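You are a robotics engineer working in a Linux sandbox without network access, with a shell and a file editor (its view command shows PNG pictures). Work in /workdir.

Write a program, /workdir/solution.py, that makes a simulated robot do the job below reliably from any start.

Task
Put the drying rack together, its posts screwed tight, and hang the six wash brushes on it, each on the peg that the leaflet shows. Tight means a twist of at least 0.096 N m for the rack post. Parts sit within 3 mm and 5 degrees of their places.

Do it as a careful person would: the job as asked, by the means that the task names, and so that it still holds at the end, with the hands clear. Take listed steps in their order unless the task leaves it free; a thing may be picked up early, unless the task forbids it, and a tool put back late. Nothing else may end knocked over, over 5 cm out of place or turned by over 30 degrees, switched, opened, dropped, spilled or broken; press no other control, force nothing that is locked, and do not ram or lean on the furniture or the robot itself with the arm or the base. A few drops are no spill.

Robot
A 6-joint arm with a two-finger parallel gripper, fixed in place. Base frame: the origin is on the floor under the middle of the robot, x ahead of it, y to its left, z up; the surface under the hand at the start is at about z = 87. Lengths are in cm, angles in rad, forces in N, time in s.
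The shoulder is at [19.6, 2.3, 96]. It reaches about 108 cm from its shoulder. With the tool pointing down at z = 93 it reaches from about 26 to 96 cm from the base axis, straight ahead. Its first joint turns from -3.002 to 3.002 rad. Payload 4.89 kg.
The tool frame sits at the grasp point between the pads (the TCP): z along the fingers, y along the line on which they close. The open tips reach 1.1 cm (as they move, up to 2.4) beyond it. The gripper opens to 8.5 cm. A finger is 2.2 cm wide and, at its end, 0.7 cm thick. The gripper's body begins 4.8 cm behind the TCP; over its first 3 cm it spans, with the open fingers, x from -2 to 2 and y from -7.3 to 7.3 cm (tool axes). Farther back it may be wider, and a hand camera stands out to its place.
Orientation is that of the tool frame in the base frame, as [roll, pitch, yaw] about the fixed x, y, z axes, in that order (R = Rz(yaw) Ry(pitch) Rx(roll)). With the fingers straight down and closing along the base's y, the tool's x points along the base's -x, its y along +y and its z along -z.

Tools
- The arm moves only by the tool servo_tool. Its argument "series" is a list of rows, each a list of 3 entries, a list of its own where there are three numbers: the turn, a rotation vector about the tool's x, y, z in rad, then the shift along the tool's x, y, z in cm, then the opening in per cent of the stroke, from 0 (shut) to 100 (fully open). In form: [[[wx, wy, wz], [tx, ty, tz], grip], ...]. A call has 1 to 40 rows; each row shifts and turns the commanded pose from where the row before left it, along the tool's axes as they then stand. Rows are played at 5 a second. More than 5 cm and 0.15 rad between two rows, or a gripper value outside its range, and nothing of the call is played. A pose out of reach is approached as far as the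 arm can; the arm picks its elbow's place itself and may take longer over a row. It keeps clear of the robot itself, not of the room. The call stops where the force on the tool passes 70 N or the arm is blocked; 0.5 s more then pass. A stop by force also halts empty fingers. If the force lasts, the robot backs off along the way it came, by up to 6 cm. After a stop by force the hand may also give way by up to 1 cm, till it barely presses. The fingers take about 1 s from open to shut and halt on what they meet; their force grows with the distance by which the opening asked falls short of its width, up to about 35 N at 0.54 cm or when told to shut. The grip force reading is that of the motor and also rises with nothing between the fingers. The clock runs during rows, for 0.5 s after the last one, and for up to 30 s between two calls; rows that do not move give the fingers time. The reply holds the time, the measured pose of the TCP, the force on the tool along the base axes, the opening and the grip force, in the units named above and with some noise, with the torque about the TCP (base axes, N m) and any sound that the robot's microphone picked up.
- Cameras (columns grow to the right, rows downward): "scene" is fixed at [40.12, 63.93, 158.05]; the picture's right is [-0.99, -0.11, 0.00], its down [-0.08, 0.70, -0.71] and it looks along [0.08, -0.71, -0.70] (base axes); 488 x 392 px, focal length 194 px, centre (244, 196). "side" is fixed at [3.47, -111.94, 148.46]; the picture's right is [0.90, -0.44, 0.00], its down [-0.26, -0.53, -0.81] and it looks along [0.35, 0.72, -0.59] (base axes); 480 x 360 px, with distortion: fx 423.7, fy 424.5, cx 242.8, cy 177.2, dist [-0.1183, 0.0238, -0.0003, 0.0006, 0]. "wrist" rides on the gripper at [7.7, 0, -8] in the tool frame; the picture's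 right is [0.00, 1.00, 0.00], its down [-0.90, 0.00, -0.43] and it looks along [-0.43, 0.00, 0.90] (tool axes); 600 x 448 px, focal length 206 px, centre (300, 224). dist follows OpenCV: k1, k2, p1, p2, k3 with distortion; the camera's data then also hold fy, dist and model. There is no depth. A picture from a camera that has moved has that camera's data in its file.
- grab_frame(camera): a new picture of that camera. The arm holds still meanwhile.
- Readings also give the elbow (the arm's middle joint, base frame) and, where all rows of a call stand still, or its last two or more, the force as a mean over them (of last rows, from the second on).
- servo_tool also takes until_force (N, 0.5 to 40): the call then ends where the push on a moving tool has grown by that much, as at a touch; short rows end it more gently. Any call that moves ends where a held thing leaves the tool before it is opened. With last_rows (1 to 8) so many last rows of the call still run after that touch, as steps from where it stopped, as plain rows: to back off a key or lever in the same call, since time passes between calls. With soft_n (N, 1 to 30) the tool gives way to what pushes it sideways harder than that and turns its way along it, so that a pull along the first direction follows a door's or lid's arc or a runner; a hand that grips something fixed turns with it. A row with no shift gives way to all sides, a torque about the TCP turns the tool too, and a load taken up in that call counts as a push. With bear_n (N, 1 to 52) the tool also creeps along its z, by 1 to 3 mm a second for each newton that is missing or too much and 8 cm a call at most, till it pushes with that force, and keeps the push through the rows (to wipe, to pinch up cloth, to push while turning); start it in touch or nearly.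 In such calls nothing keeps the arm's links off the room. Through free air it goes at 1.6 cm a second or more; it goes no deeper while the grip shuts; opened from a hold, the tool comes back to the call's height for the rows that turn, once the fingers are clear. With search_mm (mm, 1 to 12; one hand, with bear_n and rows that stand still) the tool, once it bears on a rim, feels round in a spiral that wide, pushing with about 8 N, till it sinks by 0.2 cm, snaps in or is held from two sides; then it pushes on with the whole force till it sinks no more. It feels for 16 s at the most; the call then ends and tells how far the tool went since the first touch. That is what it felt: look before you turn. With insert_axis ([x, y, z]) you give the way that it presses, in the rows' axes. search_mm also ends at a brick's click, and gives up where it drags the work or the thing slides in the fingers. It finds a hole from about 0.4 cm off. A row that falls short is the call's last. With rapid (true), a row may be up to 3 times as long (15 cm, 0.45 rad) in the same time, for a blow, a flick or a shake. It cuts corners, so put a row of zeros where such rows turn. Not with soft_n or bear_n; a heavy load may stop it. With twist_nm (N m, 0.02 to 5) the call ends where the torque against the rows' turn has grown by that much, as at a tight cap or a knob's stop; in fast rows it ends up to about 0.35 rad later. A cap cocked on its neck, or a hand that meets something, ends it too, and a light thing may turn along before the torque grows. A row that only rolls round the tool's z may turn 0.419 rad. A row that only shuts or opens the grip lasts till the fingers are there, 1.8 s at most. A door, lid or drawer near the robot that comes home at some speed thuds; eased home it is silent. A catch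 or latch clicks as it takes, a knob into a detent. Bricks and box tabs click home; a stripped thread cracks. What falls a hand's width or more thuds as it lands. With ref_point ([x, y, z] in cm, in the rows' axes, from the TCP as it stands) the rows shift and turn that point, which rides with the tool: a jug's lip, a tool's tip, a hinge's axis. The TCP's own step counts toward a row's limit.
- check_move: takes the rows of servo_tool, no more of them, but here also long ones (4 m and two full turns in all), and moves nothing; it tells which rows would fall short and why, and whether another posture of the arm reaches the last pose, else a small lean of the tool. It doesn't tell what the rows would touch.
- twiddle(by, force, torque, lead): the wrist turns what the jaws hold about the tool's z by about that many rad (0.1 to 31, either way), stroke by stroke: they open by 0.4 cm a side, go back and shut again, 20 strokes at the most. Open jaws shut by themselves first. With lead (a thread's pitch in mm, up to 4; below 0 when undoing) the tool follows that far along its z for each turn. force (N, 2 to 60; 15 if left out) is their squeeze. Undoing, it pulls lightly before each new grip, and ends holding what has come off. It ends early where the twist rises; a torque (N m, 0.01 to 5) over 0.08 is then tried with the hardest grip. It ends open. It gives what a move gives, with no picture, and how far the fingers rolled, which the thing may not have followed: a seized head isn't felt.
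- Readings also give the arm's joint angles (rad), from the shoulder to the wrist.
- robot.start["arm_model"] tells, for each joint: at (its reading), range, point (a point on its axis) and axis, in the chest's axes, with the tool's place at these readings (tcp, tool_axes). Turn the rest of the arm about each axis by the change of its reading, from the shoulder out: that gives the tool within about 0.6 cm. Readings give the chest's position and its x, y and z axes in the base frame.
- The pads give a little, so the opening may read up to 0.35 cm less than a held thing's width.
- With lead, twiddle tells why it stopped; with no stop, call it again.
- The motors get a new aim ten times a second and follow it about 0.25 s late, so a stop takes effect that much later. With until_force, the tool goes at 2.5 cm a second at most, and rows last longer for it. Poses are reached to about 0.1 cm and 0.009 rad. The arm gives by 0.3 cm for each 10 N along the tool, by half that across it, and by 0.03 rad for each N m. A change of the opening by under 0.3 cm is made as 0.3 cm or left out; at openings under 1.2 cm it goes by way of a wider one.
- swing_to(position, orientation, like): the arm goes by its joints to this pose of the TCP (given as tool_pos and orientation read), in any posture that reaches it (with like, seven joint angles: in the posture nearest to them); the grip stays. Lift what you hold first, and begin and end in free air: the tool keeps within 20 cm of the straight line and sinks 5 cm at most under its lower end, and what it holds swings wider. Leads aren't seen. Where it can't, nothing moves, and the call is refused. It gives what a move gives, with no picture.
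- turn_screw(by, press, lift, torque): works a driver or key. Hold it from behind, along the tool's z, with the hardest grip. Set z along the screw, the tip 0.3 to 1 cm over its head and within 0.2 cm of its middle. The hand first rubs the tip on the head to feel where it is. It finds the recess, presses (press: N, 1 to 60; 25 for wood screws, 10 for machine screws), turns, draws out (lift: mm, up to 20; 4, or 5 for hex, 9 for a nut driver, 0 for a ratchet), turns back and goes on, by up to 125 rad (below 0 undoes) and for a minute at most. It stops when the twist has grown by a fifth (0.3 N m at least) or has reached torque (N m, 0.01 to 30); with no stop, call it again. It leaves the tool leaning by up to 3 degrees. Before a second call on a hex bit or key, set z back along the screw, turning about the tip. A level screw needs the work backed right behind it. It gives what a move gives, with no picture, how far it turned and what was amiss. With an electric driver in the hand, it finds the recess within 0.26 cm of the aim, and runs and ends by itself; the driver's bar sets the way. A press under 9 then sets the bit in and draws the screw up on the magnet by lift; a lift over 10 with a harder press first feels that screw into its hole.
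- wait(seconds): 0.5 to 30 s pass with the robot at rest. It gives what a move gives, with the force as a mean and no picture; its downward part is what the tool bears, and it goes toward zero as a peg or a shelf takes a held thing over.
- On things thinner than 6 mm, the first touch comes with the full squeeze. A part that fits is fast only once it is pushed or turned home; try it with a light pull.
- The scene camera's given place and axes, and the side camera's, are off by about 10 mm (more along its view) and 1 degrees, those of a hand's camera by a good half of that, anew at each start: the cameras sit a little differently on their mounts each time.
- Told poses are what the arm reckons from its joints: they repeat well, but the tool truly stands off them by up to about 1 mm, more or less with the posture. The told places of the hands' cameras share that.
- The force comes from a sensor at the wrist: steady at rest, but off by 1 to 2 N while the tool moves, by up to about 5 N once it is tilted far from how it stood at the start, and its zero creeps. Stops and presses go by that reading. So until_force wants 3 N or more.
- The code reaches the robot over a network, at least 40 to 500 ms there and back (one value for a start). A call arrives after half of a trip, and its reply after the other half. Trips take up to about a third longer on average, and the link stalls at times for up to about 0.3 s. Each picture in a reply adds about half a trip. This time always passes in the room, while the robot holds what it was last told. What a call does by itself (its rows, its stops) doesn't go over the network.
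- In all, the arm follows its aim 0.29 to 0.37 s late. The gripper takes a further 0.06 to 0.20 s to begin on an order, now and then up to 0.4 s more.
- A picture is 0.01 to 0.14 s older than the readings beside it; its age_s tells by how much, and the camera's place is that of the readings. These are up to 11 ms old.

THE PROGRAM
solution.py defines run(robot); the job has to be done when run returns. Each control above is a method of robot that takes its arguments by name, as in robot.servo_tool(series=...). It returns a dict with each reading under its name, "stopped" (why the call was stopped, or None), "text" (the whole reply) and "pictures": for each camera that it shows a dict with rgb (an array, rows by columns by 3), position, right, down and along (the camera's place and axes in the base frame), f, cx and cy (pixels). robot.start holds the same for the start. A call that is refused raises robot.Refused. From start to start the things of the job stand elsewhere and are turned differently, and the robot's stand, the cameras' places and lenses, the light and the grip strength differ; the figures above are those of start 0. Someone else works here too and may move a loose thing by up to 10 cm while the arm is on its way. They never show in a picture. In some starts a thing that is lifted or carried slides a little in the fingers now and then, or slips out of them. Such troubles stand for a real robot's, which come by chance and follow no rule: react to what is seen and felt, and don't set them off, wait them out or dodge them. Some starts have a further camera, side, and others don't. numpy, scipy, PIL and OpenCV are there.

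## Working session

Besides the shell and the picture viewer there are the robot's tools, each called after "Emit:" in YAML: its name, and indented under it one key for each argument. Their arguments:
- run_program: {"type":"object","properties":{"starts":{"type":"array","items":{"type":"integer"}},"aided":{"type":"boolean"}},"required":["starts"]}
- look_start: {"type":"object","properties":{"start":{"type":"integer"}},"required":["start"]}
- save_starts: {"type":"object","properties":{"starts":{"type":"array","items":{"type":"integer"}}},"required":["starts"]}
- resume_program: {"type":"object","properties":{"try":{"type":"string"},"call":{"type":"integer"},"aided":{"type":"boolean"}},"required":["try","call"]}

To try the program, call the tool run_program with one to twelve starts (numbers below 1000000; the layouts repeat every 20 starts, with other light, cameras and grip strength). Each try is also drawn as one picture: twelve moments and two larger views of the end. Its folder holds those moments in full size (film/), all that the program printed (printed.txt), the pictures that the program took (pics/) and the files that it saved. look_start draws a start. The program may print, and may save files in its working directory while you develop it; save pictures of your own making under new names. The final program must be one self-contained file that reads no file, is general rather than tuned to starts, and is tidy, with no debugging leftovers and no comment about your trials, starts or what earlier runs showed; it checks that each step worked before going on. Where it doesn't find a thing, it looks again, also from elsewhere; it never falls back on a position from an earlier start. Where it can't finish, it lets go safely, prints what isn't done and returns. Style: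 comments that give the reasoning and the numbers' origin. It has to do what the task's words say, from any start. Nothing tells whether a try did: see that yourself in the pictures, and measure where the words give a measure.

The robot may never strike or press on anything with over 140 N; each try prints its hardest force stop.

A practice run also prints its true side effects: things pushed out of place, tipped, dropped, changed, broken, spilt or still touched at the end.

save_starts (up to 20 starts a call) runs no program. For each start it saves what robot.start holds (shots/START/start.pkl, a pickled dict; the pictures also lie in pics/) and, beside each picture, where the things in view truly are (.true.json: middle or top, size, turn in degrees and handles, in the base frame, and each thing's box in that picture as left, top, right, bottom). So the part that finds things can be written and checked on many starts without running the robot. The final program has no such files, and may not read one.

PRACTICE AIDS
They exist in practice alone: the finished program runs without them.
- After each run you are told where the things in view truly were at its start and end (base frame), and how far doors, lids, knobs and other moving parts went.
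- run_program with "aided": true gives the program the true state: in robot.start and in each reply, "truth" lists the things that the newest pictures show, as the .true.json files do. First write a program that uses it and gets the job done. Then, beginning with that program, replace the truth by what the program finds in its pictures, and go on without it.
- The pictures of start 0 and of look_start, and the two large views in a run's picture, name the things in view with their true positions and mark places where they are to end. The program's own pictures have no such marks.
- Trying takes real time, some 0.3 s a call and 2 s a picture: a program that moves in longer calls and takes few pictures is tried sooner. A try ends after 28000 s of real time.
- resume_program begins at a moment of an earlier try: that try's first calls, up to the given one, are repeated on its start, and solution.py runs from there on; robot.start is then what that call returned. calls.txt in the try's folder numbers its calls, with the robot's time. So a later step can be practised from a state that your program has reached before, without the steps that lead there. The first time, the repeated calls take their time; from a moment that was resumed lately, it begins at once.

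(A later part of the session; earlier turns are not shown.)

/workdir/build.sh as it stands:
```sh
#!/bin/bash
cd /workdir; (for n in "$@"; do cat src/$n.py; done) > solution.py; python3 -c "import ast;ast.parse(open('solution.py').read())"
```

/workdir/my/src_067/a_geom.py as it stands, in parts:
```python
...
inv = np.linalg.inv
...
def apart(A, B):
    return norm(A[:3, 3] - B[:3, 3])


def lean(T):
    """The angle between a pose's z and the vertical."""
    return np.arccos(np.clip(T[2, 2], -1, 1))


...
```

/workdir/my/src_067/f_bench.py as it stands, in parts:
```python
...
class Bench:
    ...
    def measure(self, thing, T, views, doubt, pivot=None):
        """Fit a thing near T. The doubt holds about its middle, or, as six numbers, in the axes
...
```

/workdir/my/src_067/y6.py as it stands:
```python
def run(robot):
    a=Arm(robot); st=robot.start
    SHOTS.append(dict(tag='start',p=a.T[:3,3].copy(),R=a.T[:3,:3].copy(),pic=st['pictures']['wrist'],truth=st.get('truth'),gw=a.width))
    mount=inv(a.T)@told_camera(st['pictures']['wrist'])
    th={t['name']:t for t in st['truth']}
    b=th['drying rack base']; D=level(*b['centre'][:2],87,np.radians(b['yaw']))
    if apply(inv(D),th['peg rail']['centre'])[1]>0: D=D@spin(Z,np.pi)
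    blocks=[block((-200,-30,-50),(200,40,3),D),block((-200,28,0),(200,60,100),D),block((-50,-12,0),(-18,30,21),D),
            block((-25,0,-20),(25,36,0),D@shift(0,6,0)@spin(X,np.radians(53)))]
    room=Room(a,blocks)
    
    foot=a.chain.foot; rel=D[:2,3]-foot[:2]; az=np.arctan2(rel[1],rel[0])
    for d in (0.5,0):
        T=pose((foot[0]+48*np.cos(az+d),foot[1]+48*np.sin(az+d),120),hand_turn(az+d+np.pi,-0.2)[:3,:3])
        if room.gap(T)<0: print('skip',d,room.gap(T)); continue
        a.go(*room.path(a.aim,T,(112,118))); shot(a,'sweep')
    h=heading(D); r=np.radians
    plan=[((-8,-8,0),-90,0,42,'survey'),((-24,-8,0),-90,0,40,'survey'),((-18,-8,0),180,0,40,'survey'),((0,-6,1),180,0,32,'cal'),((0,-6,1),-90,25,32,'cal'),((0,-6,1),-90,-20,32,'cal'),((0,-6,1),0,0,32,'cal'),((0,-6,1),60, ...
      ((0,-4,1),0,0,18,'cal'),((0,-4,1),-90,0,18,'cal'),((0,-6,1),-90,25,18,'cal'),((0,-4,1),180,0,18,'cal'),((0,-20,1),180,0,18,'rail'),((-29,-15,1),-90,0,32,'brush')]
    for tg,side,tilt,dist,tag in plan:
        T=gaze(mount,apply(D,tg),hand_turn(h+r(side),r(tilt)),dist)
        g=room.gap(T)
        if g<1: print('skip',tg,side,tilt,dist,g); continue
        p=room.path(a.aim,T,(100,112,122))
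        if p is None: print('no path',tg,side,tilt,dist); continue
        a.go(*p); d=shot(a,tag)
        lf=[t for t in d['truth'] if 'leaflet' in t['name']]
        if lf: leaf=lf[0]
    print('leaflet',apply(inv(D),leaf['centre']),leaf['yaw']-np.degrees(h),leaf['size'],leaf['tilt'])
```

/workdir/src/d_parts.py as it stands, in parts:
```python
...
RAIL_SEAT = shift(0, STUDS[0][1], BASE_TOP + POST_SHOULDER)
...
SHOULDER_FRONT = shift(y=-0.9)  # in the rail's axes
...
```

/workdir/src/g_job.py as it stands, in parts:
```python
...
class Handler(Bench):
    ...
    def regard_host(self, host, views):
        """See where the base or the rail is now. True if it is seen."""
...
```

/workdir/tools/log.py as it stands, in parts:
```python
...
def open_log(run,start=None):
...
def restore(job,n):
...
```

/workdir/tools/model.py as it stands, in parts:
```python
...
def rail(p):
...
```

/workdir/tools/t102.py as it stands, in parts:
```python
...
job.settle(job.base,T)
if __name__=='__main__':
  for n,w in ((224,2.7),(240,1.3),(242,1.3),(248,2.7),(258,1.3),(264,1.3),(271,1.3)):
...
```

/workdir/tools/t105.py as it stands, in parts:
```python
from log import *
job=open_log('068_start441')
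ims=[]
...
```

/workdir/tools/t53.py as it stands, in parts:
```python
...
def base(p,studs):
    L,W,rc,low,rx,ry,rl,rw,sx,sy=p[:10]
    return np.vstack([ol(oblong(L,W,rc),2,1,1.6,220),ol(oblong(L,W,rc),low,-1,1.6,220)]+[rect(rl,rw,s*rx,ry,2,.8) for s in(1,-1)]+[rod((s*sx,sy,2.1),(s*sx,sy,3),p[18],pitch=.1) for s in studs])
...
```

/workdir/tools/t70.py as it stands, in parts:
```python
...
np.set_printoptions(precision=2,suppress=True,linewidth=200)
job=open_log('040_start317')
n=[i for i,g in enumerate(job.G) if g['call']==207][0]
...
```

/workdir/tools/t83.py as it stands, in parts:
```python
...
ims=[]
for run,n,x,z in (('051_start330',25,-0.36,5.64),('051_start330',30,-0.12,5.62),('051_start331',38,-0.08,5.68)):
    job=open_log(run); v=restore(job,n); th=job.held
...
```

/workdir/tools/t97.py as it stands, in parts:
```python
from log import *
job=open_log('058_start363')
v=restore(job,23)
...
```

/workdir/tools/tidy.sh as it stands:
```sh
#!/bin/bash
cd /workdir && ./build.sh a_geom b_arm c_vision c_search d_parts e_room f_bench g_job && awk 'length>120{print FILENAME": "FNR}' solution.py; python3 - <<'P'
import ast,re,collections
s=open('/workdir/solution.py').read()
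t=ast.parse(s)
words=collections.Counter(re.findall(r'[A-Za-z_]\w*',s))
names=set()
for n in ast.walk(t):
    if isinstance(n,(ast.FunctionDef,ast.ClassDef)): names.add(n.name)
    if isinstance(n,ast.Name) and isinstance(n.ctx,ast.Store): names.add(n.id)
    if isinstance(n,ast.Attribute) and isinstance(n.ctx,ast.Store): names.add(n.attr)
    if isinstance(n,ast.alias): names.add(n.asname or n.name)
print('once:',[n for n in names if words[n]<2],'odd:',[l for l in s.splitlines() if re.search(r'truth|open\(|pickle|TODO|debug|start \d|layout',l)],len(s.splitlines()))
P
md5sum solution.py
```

View /workdir/my/b441.png

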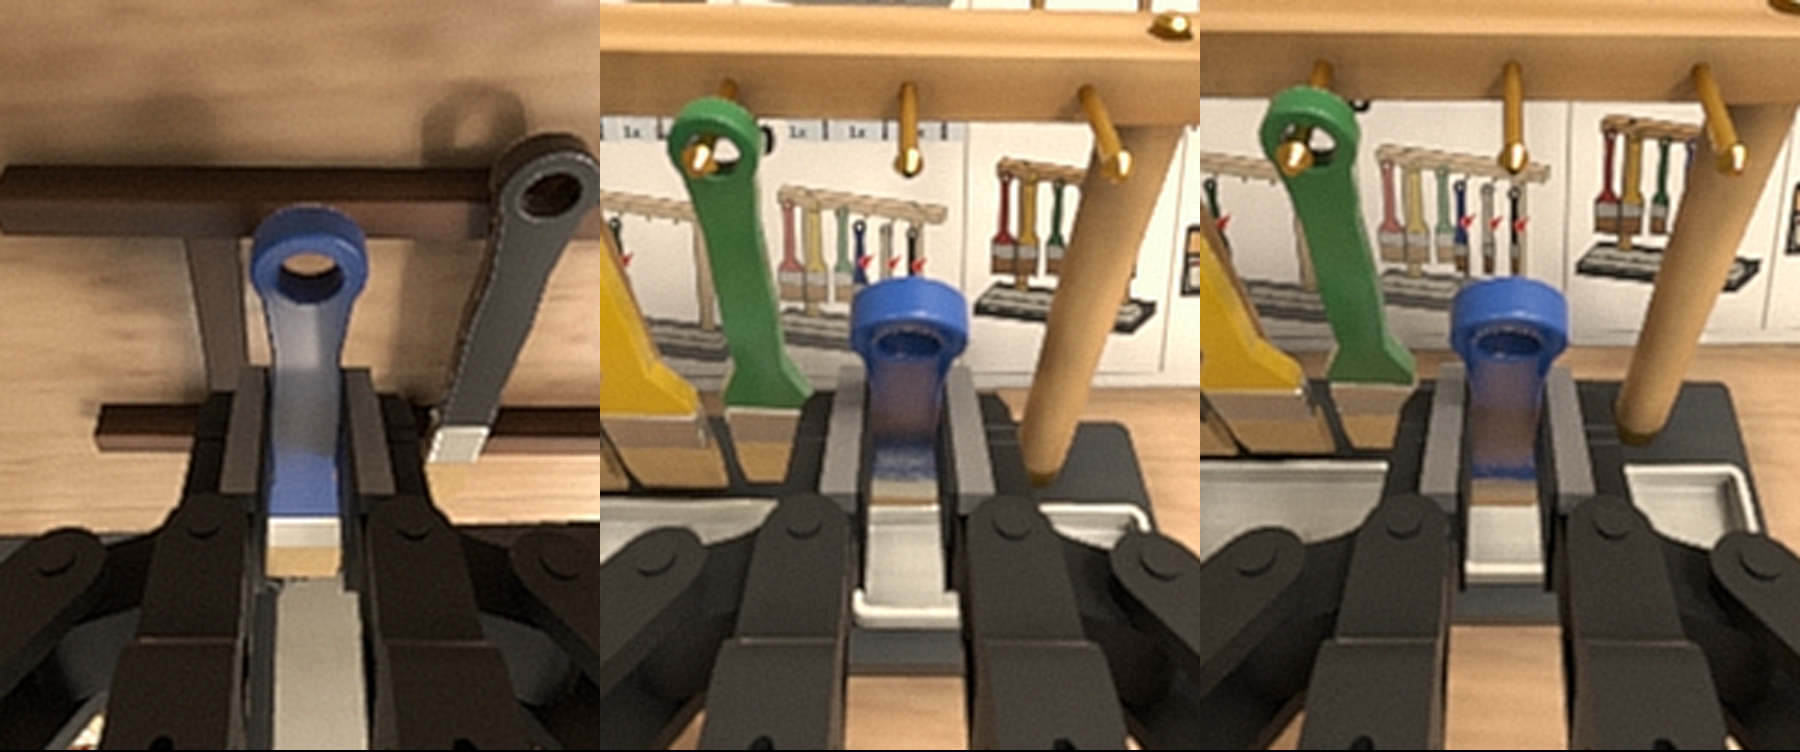

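View /workdir/my/b443.png

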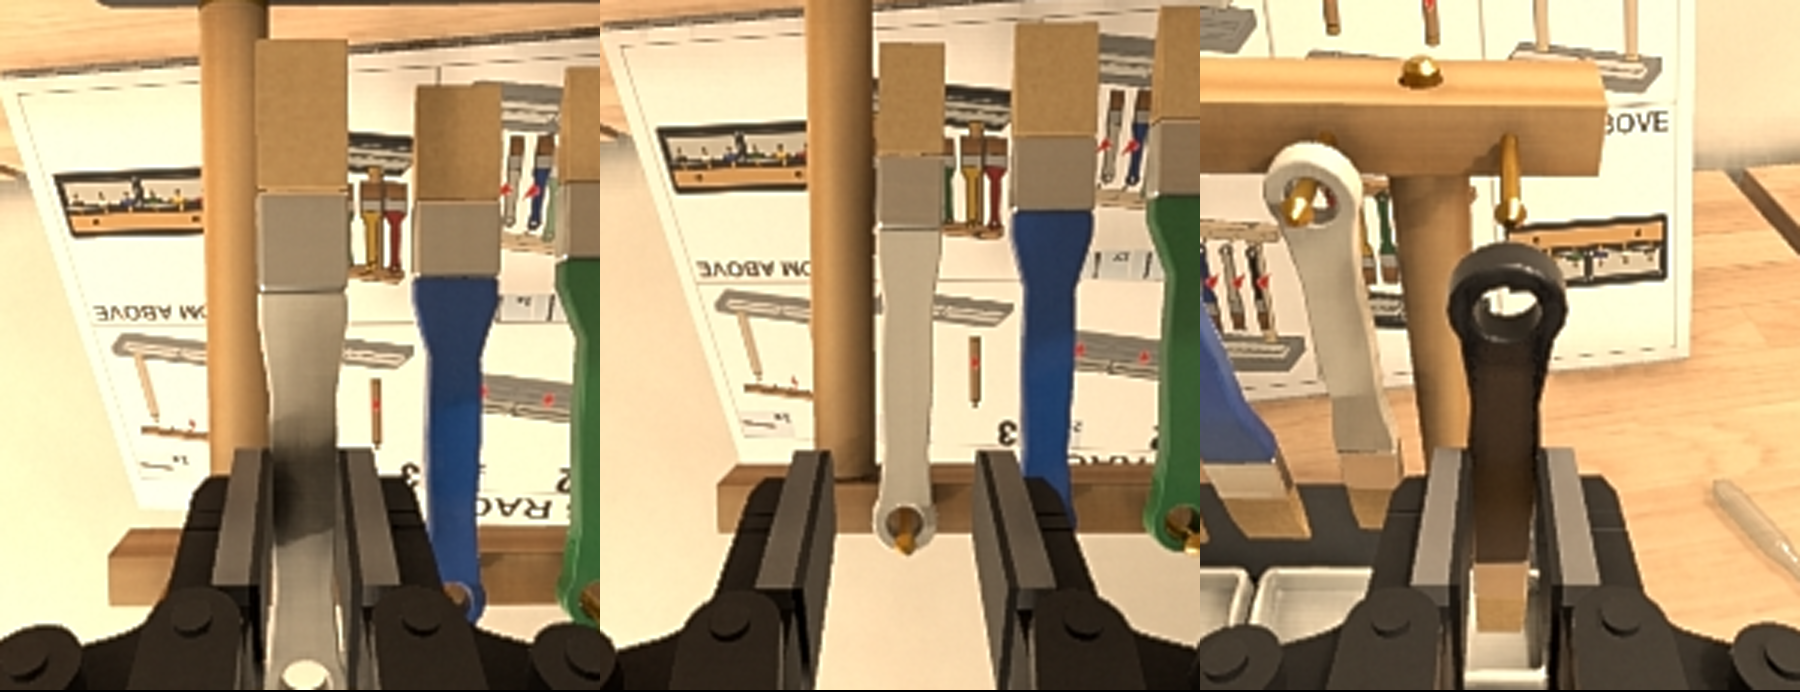

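```bash
cd /workdir/tools && cat > t106.py <<'E'
from log import *
from multiprocessing import Pool
def one(run):
    job=open_log(run); out=[]
    for n,g in enumerate(job.G):
        st=g['state']; rail=job.things.index(job.rail)
        if st[rail][2] is None or st[0][1]: continue
        v=restore(job,n)
        tool=inv(job.base.T)@v.hand
        if not (tool[1,2]>0.6 and tool[2,3]>10 and -10<tool[1,3]<2): continue
        seat=job.rail.seat
        rack=job.measure(job.base,job.base.T,[v],(0.2,0.2,0.1,0.004,0.004,0.01),RAIL_SEAT)
        old=job.measure(job.rail,rack.T@seat,[v],(0.03,0.03,0.02,0.02,0.001,0.002),SHOULDER_FRONT)
        ok=job.regard_host(job.rail,[v])
        tr=[t for t in (v.truth or []) if t['name']=='peg rail']
        out.append((run,n,ok,old.support,old.count,rack.support,lean(old.T),lean(job.rail.T),tr[0].get('tilt',0) if tr else -1,apart(old.T,job.rail.T)))
    return out
if __name__=='__main__':
    runs=['039_start308','039_start309','039_start310','039_start311','039_start312','039_start313','040_start314','040_start315','040_start316','040_start317','040_start318','040_start319','051_start330','051_start331','051_start334','058_start359','058_start363','062_start372','064_start399','066_start387','066_start411','068_start441']
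    with Pool(4) as p: R=sum(p.map(one,runs),[])
    print(len(R),'views; not ok',sum(not r[2] for r in R))
    for r in R:
        if r[9]>1e-6 or not r[2] or r[8]>0: print(r[0],r[1],r[2],'old s%.2f n%d rack %.2f lean old %.3f new %.3f true %s moved %.2f'%r[3:])
E
nproc; time OMP_NUM_THREADS=1 python3 t106.py
```

```text
2
478 views; not ok 0
039_start309 50 True old s0.55 n62 rack 0.70 lean old 0.054 new 0.020 true -1 moved 0.03
039_start310 55 True old s0.62 n89 rack 0.72 lean old 0.009 new 0.004 true -1 moved 0.04
039_start312 41 True old s0.60 n554 rack 0.62 lean old 0.002 new 0.002 true -1 moved 0.09
040_start314 51 True old s0.67 n62 rack 0.60 lean old 0.030 new 0.007 true -1 moved 0.02
051_start330 54 True old s0.61 n337 rack 0.59 lean old 0.026 new 0.026 true 1 moved 0.00
051_start330 57 True old s0.67 n562 rack 0.68 lean old 0.015 new 0.015 true 1 moved 0.00
051_start330 58 True old s0.64 n546 rack 0.65 lean old 0.015 new 0.015 true 1 moved 0.00
051_start330 59 True old s0.67 n558 rack 0.64 lean old 0.019 new 0.019 true 1 moved 0.00
051_start330 62 True old s0.55 n85 rack 0.65 lean old 0.034 new 0.027 true 1 moved 0.06
051_start330 63 True old s0.35 n70 rack 0.68 lean old 0.053 new 0.040 true 1 moved 0.12
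051_start330 64 True old s0.60 n219 rack 0.61 lean old 0.038 new 0.038 true 1 moved 0.00
051_start330 65 True old s0.66 n206 rack 0.62 lean old 0.042 new 0.042 true 2 moved 0.00
051_start330 68 True old s0.68 n501 rack 0.68 lean old 0.030 new 0.030 true 2 moved 0.00
051_start330 69 True old s0.69 n473 rack 0.72 lean old 0.030 new 0.030 true 2 moved 0.00
051_start330 70 True old s0.68 n502 rack 0.66 lean old 0.027 new 0.027 true 2 moved 0.00
051_start330 73 True old s0.60 n409 rack 0.53 lean old 0.040 new 0.040 true 2 moved 0.00
051_start330 74 True old s0.60 n379 rack 0.55 lean old 0.034 new 0.034 true 2 moved 0.00
051_start330 75 True old s0.68 n469 rack 0.59 lean old 0.035 new 0.035 true 2 moved 0.00
051_start330 76 True old s0.72 n445 rack 0.73 lean old 0.032 new 0.032 true 2 moved 0.00
051_start330 77 True old s0.66 n449 rack 0.70 lean old 0.038 new 0.038 true 2 moved 0.00
051_start330 78 True old s0.66 n447 rack 0.70 lean old 0.037 new 0.037 true 2 moved 0.00
051_start330 79 True old s0.65 n446 rack 0.67 lean old 0.038 new 0.038 true 2 moved 0.00
051_start330 80 True old s0.65 n448 rack 0.71 lean old 0.035 new 0.035 true 2 moved 0.00
051_start330 81 True old s0.68 n442 rack 0.74 lean old 0.039 new 0.039 true 2 moved 0.00
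051_start331 55 True old s0.75 n390 rack 0.67 lean old 0.012 new 0.012 true 1 moved 0.00
051_start331 58 True old s0.68 n556 rack 0.70 lean old 0.014 new 0.014 true 1 moved 0.00
051_start331 59 True old s0.66 n539 rack 0.68 lean old 0.015 new 0.015 true 1 moved 0.00
051_start331 60 True old s0.69 n558 rack 0.71 lean old 0.019 new 0.019 true 1 moved 0.00
051_start331 63 True old s0.69 n537 rack 0.71 lean old 0.020 new 0.020 true 1 moved 0.00
051_start331 64 True old s0.66 n517 rack 0.66 lean old 0.017 new 0.017 true 1 moved 0.00
051_start331 65 True old s0.70 n533 rack 0.74 lean old 0.021 new 0.021 true 1 moved 0.00
051_start331 68 True old s0.73 n495 rack 0.75 lean old 0.022 new 0.022 true 1 moved 0.00
051_start331 69 True old s0.69 n455 rack 0.77 lean old 0.022 new 0.022 true 1 moved 0.00
051_start331 70 True old s0.68 n506 rack 0.68 lean old 0.028 new 0.028 true 1 moved 0.00
051_start331 73 True old s0.72 n411 rack 0.76 lean old 0.027 new 0.027 true 1 moved 0.00
051_start331 74 True old s0.74 n352 rack 0.78 lean old 0.028 new 0.028 true 1 moved 0.00
051_start331 75 True old s0.74 n440 rack 0.74 lean old 0.031 new 0.031 true 2 moved 0.00
051_start331 76 True old s0.73 n408 rack 0.78 lean old 0.033 new 0.033 true 2 moved 0.00
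051_start331 77 True old s0.72 n444 rack 0.74 lean old 0.031 new 0.031 true 2 moved 0.00
051_start331 78 True old s0.69 n442 rack 0.75 lean old 0.033 new 0.033 true 2 moved 0.00
051_start331 79 True old s0.69 n443 rack 0.70 lean old 0.032 new 0.032 true 2 moved 0.00
051_start331 80 True old s0.69 n441 rack 0.77 lean old 0.032 new 0.032 true 2 moved 0.00
051_start331 81 True old s0.72 n402 rack 0.75 lean old 0.031 new 0.031 true 2 moved 0.00
051_start334 65 True old s0.71 n288 rack 0.70 lean old 0.008 new 0.008 true 1 moved 0.00
051_start334 68 True old s0.72 n498 rack 0.71 lean old 0.014 new 0.014 true 1 moved 0.00
051_start334 69 True old s0.71 n453 rack 0.73 lean old 0.014 new 0.014 true 1 moved 0.00
051_start334 70 True old s0.71 n502 rack 0.66 lean old 0.018 new 0.018 true 1 moved 0.00
051_start334 73 True old s0.68 n149 rack 0.78 lean old 0.026 new 0.026 true 1 moved 0.00
051_start334 74 True old s0.66 n149 rack 0.75 lean old 0.016 new 0.016 true 1 moved 0.00
051_start334 75 True old s0.72 n263 rack 0.70 lean old 0.020 new 0.020 true 1 moved 0.00
051_start334 76 True old s0.74 n409 rack 0.78 lean old 0.023 new 0.023 true 1 moved 0.00
051_start334 77 True old s0.74 n441 rack 0.76 lean old 0.024 new 0.024 true 1 moved 0.00
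051_start334 78 True old s0.71 n447 rack 0.72 lean old 0.023 new 0.023 true 1 moved 0.00
051_start334 79 True old s0.72 n441 rack 0.77 lean old 0.023 new 0.023 true 1 moved 0.00
051_start334 80 True old s0.70 n447 rack 0.79 lean old 0.023 new 0.023 true 1 moved 0.00
051_start334 81 True old s0.75 n404 rack 0.78 lean old 0.024 new 0.024 true 1 moved 0.00
058_start363 47 True old s0.55 n576 rack 0.70 lean old 0.006 new 0.004 true -1 moved 0.09
058_start363 48 True old s0.55 n538 rack 0.68 lean old 0.008 new 0.002 true -1 moved 0.15
058_start363 65 True old s0.58 n210 rack 0.64 lean old 0.053 new 0.068 true -1 moved 0.08
062_start372 54 True old s0.66 n553 rack 0.67 lean old 0.015 new 0.015 true 1 moved 0.00
062_start372 57 True old s0.66 n531 rack 0.66 lean old 0.015 new 0.015 true 1 moved 0.00
062_start372 58 True old s0.66 n514 rack 0.67 lean old 0.014 new 0.014 true 1 moved 0.00
062_start372 59 True old s0.67 n536 rack 0.69 lean old 0.014 new 0.014 true 1 moved 0.00
062_start372 62 True old s0.68 n496 rack 0.71 lean old 0.019 new 0.019 true 1 moved 0.00
062_start372 63 True old s0.67 n450 rack 0.63 lean old 0.018 new 0.018 true 1 moved 0.00
062_start372 64 True old s0.69 n497 rack 0.71 lean old 0.018 new 0.018 true 1 moved 0.00
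062_start372 67 True old s0.58 n380 rack 0.61 lean old 0.030 new 0.030 true 1 moved 0.00
062_start372 68 True old s0.59 n340 rack 0.58 lean old 0.025 new 0.025 true 1 moved 0.00
062_start372 69 True old s0.70 n448 rack 0.68 lean old 0.021 new 0.021 true 1 moved 0.00
062_start372 70 True old s0.72 n412 rack 0.72 lean old 0.021 new 0.021 true 1 moved 0.00
062_start372 71 True old s0.70 n442 rack 0.72 lean old 0.019 new 0.019 true 1 moved 0.00
062_start372 72 True old s0.68 n442 rack 0.72 lean old 0.021 new 0.021 true 1 moved 0.00
062_start372 73 True old s0.65 n438 rack 0.67 lean old 0.022 new 0.022 true 1 moved 0.00
062_start372 74 True old s0.66 n443 rack 0.75 lean old 0.023 new 0.023 true 1 moved 0.00
062_start372 75 True old s0.72 n431 rack 0.70 lean old 0.021 new 0.021 true 1 moved 0.00
064_start399 79 True old s0.67 n574 rack 0.57 lean old 0.028 new 0.028 true 2 moved 0.00
064_start399 82 True old s0.65 n533 rack 0.57 lean old 0.034 new 0.034 true 2 moved 0.00
064_start399 83 True old s0.67 n522 rack 0.65 lean old 0.034 new 0.034 true 2 moved 0.00
064_start399 84 True old s0.64 n540 rack 0.65 lean old 0.038 new 0.038 true 2 moved 0.00
064_start399 87 True old s0.68 n511 rack 0.67 lean old 0.042 new 0.042 true 2 moved 0.00
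064_start399 88 True old s0.70 n485 rack 0.70 lean old 0.042 new 0.042 true 2 moved 0.00
064_start399 89 True old s0.68 n519 rack 0.67 lean old 0.041 new 0.041 true 2 moved 0.00
064_start399 95 True old s0.69 n463 rack 0.64 lean old 0.017 new 0.017 true 1 moved 0.00
064_start399 96 True old s0.69 n433 rack 0.71 lean old 0.016 new 0.016 true 1 moved 0.00
064_start399 97 True old s0.68 n448 rack 0.64 lean old 0.017 new 0.017 true 1 moved 0.00
064_start399 98 True old s0.63 n452 rack 0.64 lean old 0.016 new 0.016 true 1 moved 0.00
064_start399 99 True old s0.65 n454 rack 0.64 lean old 0.016 new 0.016 true 1 moved 0.00
064_start399 100 True old s0.66 n453 rack 0.73 lean old 0.011 new 0.011 true 1 moved 0.00
064_start399 101 True old s0.68 n414 rack 0.65 lean old 0.015 new 0.015 true 1 moved 0.00
066_start387 45 True old s0.57 n539 rack 0.68 lean old 0.007 new 0.005 true 0 moved 0.09
066_start387 46 True old s0.58 n502 rack 0.71 lean old 0.007 new 0.006 true 0 moved 0.11
066_start387 68 True old s0.69 n531 rack 0.74 lean old 0.014 new 0.014 true 1 moved 0.00
066_start387 71 True old s0.63 n464 rack 0.64 lean old 0.018 new 0.018 true 1 moved 0.00
066_start387 72 True old s0.65 n428 rack 0.71 lean old 0.018 new 0.018 true 1 moved 0.00
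066_start387 73 True old s0.69 n502 rack 0.72 lean old 0.013 new 0.013 true 1 moved 0.00
066_start387 76 True old s0.73 n372 rack 0.77 lean old 0.018 new 0.018 true 1 moved 0.00
066_start387 77 True old s0.72 n345 rack 0.74 lean old 0.018 new 0.018 true 1 moved 0.00
066_start387 78 True old s0.72 n425 rack 0.73 lean old 0.021 new 0.021 true 1 moved 0.00
066_start387 79 True old s0.71 n401 rack 0.75 lean old 0.020 new 0.020 true 1 moved 0.00
066_start387 80 True old s0.73 n438 rack 0.78 lean old 0.020 new 0.020 true 1 moved 0.00
066_start387 81 True old s0.67 n442 rack 0.71 lean old 0.018 new 0.018 true 1 moved 0.00
066_start387 82 True old s0.69 n446 rack 0.70 lean old 0.019 new 0.019 true 1 moved 0.00
066_start387 83 True old s0.67 n454 rack 0.77 lean old 0.017 new 0.017 true 1 moved 0.00
066_start387 84 True old s0.71 n445 rack 0.78 lean old 0.020 new 0.020 true 1 moved 0.00
066_start411 55 True old s0.70 n371 rack 0.69 lean old 0.024 new 0.024 true 1 moved 0.00
066_start411 58 True old s0.76 n559 rack 0.76 lean old 0.024 new 0.024 true 1 moved 0.00
066_start411 59 True old s0.72 n540 rack 0.71 lean old 0.029 new 0.029 true 1 moved 0.00
066_start411 60 True old s0.67 n558 rack 0.71 lean old 0.028 new 0.028 true 1 moved 0.00
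066_start411 63 True old s0.77 n531 rack 0.79 lean old 0.028 new 0.028 true 1 moved 0.00
066_start411 64 True old s0.76 n517 rack 0.70 lean old 0.029 new 0.029 true 1 moved 0.00
066_start411 65 True old s0.71 n531 rack 0.74 lean old 0.028 new 0.028 true 1 moved 0.00
066_start411 68 True old s0.75 n506 rack 0.76 lean old 0.032 new 0.032 true 1 moved 0.00
066_start411 69 True old s0.71 n488 rack 0.74 lean old 0.032 new 0.032 true 1 moved 0.00
066_start411 70 True old s0.73 n504 rack 0.69 lean old 0.030 new 0.030 true 1 moved 0.00
066_start411 73 True old s0.75 n430 rack 0.78 lean old 0.031 new 0.031 true 1 moved 0.00
066_start411 74 True old s0.76 n391 rack 0.76 lean old 0.032 new 0.032 true 1 moved 0.00
066_start411 75 True old s0.75 n474 rack 0.74 lean old 0.033 new 0.033 true 2 moved 0.00
066_start411 76 True old s0.73 n443 rack 0.77 lean old 0.032 new 0.032 true 2 moved 0.00
066_start411 77 True old s0.72 n440 rack 0.76 lean old 0.032 new 0.032 true 2 moved 0.00
066_start411 78 True old s0.76 n442 rack 0.76 lean old 0.032 new 0.032 true 2 moved 0.00
066_start411 79 True old s0.73 n436 rack 0.76 lean old 0.033 new 0.033 true 2 moved 0.00
066_start411 80 True old s0.69 n440 rack 0.80 lean old 0.033 new 0.033 true 2 moved 0.00
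066_start411 81 True old s0.73 n439 rack 0.78 lean old 0.031 new 0.031 true 2 moved 0.00
068_start441 54 True old s0.64 n599 rack 0.60 lean old 0.025 new 0.025 true 1 moved 0.00
068_start441 57 True old s0.66 n571 rack 0.69 lean old 0.028 new 0.028 true 1 moved 0.00
068_start441 58 True old s0.68 n554 rack 0.69 lean old 0.032 new 0.032 true 1 moved 0.00
068_start441 59 True old s0.65 n572 rack 0.68 lean old 0.031 new 0.031 true 1 moved 0.00
068_start441 62 True old s0.69 n542 rack 0.70 lean old 0.031 new 0.031 true 1 moved 0.00
068_start441 63 True old s0.70 n536 rack 0.68 lean old 0.033 new 0.033 true 1 moved 0.00
068_start441 70 True old s0.66 n543 rack 0.69 lean old 0.035 new 0.035 true 1 moved 0.00
068_start441 71 True old s0.67 n519 rack 0.67 lean old 0.031 new 0.031 true 1 moved 0.00
068_start441 72 True old s0.64 n543 rack 0.67 lean old 0.036 new 0.036 true 2 moved 0.00
068_start441 75 True old s0.69 n109 rack 0.63 lean old 0.035 new 0.035 true 2 moved 0.00
068_start441 76 True old s0.66 n100 rack 0.65 lean old 0.040 new 0.040 true 2 moved 0.00
068_start441 77 True old s0.63 n207 rack 0.63 lean old 0.048 new 0.048 true 2 moved 0.00
real	3m43.675s
user	6m8.833s
sys	0m1.952s
```

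```bash
cd /workdir && sed -n 120,175p runs/068_start441/printed.txt | cut -c1-170; cd tools; cat > t107.py <<'E'
from log import *
job=open_log('068_start441')
for n,g in enumerate(job.G[:26]):
    print(n,g['call'],[(t['centre'],t['yaw']) for t in (g['truth'] or []) if 'dish' in t['name']])
E
python3 t107.py
```

```text
== right dish #47 cpu 35
    #48 servo t118 8  [30.06, -66.01, 95.08] F [-0.2, -0.3, -0.1] w 5.4  
    #49 view 18
      fit dish v[18] s0.72 l0.88 n220 step [-0.026  0.102  0.     0.     0.    -0.003] mid [ 30.019 -66.107  87.809]
    #50 servo t120 3  [29.96, -65.99, 94.14] F [0.0, -0.3, 0.2] w 5.4  
    #51 servo t123 10 {'until_force': 6.0} [29.97, -66.18, 90.18] F [-0.3, -0.3, 0.6] w 5.4  
    #52 servo t124 2  [29.97, -66.18, 90.19] F [-0.1, -0.4, 0.5] w 3.6  
    #53 servo t126 2  [29.97, -66.18, 90.19] F [-0.3, -0.2, 0.4] w 5.4  
right dish: the fingers shut to 3.6 cm on the dish
    #54 servo t128 7  [29.97, -66.09, 95.09] F [-0.2, 0.1, -0.6] w 5.4  
    #55 servo t132 12  [29.02, -65.64, 111.98] F [0.1, 0.7, -0.1] w 5.4  
    #56 view 19
    #57 servo t136 15  [30.63, -65.07, 111.93] F [-0.3, -0.6, 0.1] w 5.4  
    #58 view 20
      fit dish v[19, 20] s0.16 l0.49 n375 step [-0.007  0.258  0.224 -0.021  0.006  0.014] mid [ 29.745 -66.071  88.033]
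      fit dish v[19, 20] s0.16 l0.48 n435 step [-0.226 -0.345 -0.847 -0.186 -0.021  0.02 ] mid [ 30.171 -66.376  86.947]
      spot dish cpu 3.6 [[ 34.1 -62.6  87. ] s0.69 l0.95 n532] [[ 34.  -62.3  87.1] s0.68 l0.95 n533] [[ 34.1 -62.6  89. ] s0.47 l0.92 n434]
    #59 servo t144 16  [34.25, -62.62, 101.54] F [0.7, 0.5, 0.4] w 5.4  
    #60 view 21
    #61 servo t148 15  [34.03, -62.86, 101.57] F [-0.6, -0.1, 0.2] w 5.4  
    #62 view 22
      fit dish v[19, 20, 21, 22] s0.72 l0.93 n1057 step [-0.034  0.104 -0.016  0.057  0.01  -0.001] mid [ 33.947 -62.613  87.819]
      fit dish v[21, 22] s0.74 l0.91 n571 step [-0.008 -0.007 -0.018 -0.013 -0.001 -0.002] mid [ 33.942 -62.621  87.801]
      fit dish v[19, 20, 21, 22] s0.72 l0.93 n1072 step [-0.343  0.038 -0.11   0.019  0.023 -0.   ] mid [ 33.946 -62.618  87.832]
      fit dish v[21, 22] s0.74 l0.91 n598 step [-0.002  0.006 -0.004  0.003 -0.001 -0.   ] mid [ 33.942 -62.62   87.828]
      fit dish v[19, 20, 21, 22] s0.41 l0.90 n914 step [ 0.029 -0.161  0.026 -0.012  0.005  0.011] mid [ 34.965 -62.685  88.835]
      fit dish v[21, 22] s0.37 l0.82 n481 step [0.012 0.123 0.09  0.053 0.002 0.005] mid [ 35.054 -62.681  88.915]
      fit dish v[21, 22] s0.73 l0.91 n625 step [-0.004  0.006  0.029 -0.    -0.     0.003] mid [ 33.935 -62.624  87.83 ]
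      fit post v[19, 20] s0.00 l0.00 n0 step [ 0.  0.  0. -0.  0. -0.] mid [ 40.85  -25.389  97.559]
      fit post v[19, 20] s0.88 l0.97 n70 step [ 0.012  0.043  0.     0.     0.    -0.002] mid [ 42.712 -31.503  97.559]
      fit holder v[19, 20] s0.57 l0.90 n166 step [ 0.141 -0.2    0.     0.    -0.    -0.   ] mid [ 41.973 -28.228  88.109]
      fit dish v[19, 20] s0.68 l0.95 n483 step [ 0.03  -0.036  0.    -0.    -0.     0.002] mid [ 33.974 -62.598  87.83 ]
      fit rail v[19, 20] s0.68 l0.76 n1118 step [ 0.045 -0.007 -0.    -0.     0.     0.001] mid [ 20.768 -55.774  87.759]
      fit red brush v[19, 20] s0.69 l0.90 n204 step [0.06  0.056 0.    0.    0.    0.007] mid [ 26.631 -31.783  88.509]
      fit yellow brush v[19, 20] s0.00 l0.00 n0 step [-0.  0.  0. -0. -0. -0.] mid [ 27.713 -19.5    88.509]
      fit green brush v[19, 20] s0.73 l0.91 n223 step [ 0.013  0.012 -0.     0.     0.    -0.009] mid [ 26.377 -39.948  88.509]
      fit blue brush v[19, 20] s0.00 l0.00 n0 step [ 0.  0.  0. -0. -0.  0.] mid [ 27.785 -23.596  88.509]
      fit white brush v[19, 20] s0.76 l0.98 n232 step [-0.001  0.244  0.     0.    -0.     0.013] mid [ 27.119 -35.887  88.509]
      fit black brush v[19, 20] s0.66 l0.00 n42 step [ 0.084  0.141  0.    -0.    -0.    -0.001] mid [ 27.964 -27.622  88.509]
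    #63 servo t153 5  [34.17, -60.14, 95.07] F [0.0, -0.4, 0.1] w 5.4  
    #64 view 23
      fit dish v[23] s0.78 l0.90 n210 step [-0.047  0.08  -0.    -0.    -0.     0.002] mid [ 33.85  -62.661  87.83 ]
    #65 servo t155 3  [34.1, -60.15, 94.09] F [-0.1, -0.5, 0.1] w 5.4  
    #66 servo t157 10 {'until_force': 6.0} [34.13, -60.17, 90.09] F [-0.4, -0.1, 0.4] w 5.4  
    #67 servo t159 2  [34.13, -60.17, 90.1] F [-0.5, 0.0, 0.5] w 4.0  
    #68 servo t161 4  [34.1, -60.18, 92.1] F [0.1, -0.4, -0.8] w 4.0  
    #69 view 24
      fit dish v[24] s0.75 l0.84 n196 step [-0.054 -0.008  0.018 -0.     0.002 -0.003] mid [ 33.822 -62.715  89.838]
      fit dish v[24] s0.75 l0.84 n196 step [-0.052 -0.009  0.218 -0.001  0.002 -0.003] mid [ 33.823 -62.714  89.839]
      fit dish v[24] s0.58 l0.90 n205 step [-0.204 -0.137  0.112  0.001 -0.033  0.003] mid [ 33.931 -62.909  89.231]
      fit dish v[24] s0.45 l0.87 n225 step [-0.115 -0.007 -0.249 -0.005  0.023  0.007] mid [ 33.813 -62.757  88.371]
      fit dish v[24] s0.46 l0.85 n226 step [ 0.165 -0.002  0.238 -0.003  0.018  0.007] mid [ 33.841 -62.484  88.359]
      fit dish v[24] s0.37 l0.85 n232 step [-0.052  0.114 -0.01  -0.    -0.009 -0.001] mid [ 33.7   -62.709  87.61 ]
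      fit dish v[24] s0.28 l0.82 n240 step [-0.122 -0.022 -0.34   0.    -0.009 -0.001] mid [ 33.828 -62.792  86.78 ]
      fit dish v[24] s0.75 l0.84 n194 step [-0.049 -0.009  0.022 -0.001  0.002 -0.003] mid [ 33.823 -62.711  89.842]
      fit dish v[24] s0.75 l0.84 n196 step [-0.052 -0.009  0.02  -0.001  0.002 -0.003] mid [ 33.823 -62.714  89.84 ]
0 2 [([32.7, -51.1, 87.8], -77.0), ([30.1, -66.1, 87.8], -98.0)]
1 4 [([32.7, -51.1, 87.8], -77.0), ([30.1, -66.1, 87.8], -98.0)]
2 6 [([32.7, -51.1, 87.8], -77.0), ([30.1, -66.1, 87.8], -98.0)]
3 8 [([32.7, -51.1, 87.8], -77.0), ([30.1, -66.1, 87.8], -98.0)]
4 10 [([32.7, -51.1, 87.8], -77.0), ([30.1, -66.1, 87.8], -98.0)]
5 12 [([32.7, -51.1, 87.8], -77.0), ([30.1, -66.1, 87.8], -98.0)]
6 14 [([32.7, -51.1, 87.8], -77.0), ([30.1, -66.1, 87.8], -98.0)]
7 16 [([32.7, -51.1, 87.8], -77.0), ([30.1, -66.1, 87.8], -98.0)]
8 18 [([32.7, -51.1, 87.8], -77.0), ([30.1, -66.1, 87.8], -98.0)]
9 20 [([32.7, -51.1, 87.8], -77.0), ([30.1, -66.1, 87.8], -98.0)]
10 26 [([32.7, -51.1, 87.8], -77.0), ([30.1, -66.1, 87.8], -98.0)]
11 28 [([32.7, -51.1, 87.8], -77.0), ([30.1, -66.1, 87.8], -98.0)]
12 30 [([32.7, -51.1, 87.8], -77.0), ([30.1, -66.1, 87.8], -98.0)]
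13 33 [([32.7, -51.1, 87.8], -77.0), ([30.1, -66.1, 87.8], -98.0)]
14 38 [([32.7, -51.1, 89.8], -77.0), ([30.1, -66.1, 87.8], -98.0)]
15 40 [([37.3, -49.0, 91.2], -89.0), ([30.1, -66.1, 87.8], -98.0)]
16 42 [([41.7, -49.0, 90.6], -89.0), ([30.1, -66.1, 87.8], -98.0)]
17 47 [([41.7, -49.0, 89.1], -89.0), ([30.1, -66.1, 87.8], -98.0)]
18 49 [([41.7, -49.0, 89.1], -89.0), ([30.1, -66.1, 87.8], -98.0)]
19 56 [([41.7, -49.0, 89.1], -89.0), ([33.9, -62.6, 87.8], -97.0)]
20 58 [([41.7, -49.0, 89.1], -89.0), ([33.9, -62.6, 87.8], -97.0)]
21 60 [([41.7, -49.0, 89.1], -89.0), ([33.9, -62.6, 87.8], -97.0)]
22 62 [([41.7, -49.0, 89.1], -89.0), ([33.9, -62.6, 87.8], -97.0)]
23 64 [([41.7, -49.0, 89.1], -89.0), ([33.9, -62.6, 87.8], -97.0)]
24 69 [([41.7, -49.0, 89.1], -89.0), ([33.9, -62.6, 89.8], -96.0)]
25 71 [([41.7, -49.0, 89.1], -89.0), ([37.4, -60.6, 91.0], -89.0)]
```

```bash
cd /workdir && tools/tidy.sh && cp solution.py my/final_069.py && rm -rf my/src_069 && cp -r src my/src_069
```

```text
once: [] odd: [] 2076
d6fd8a3cecc5eee39ccbf4aa174b4b8f  solution.py
```

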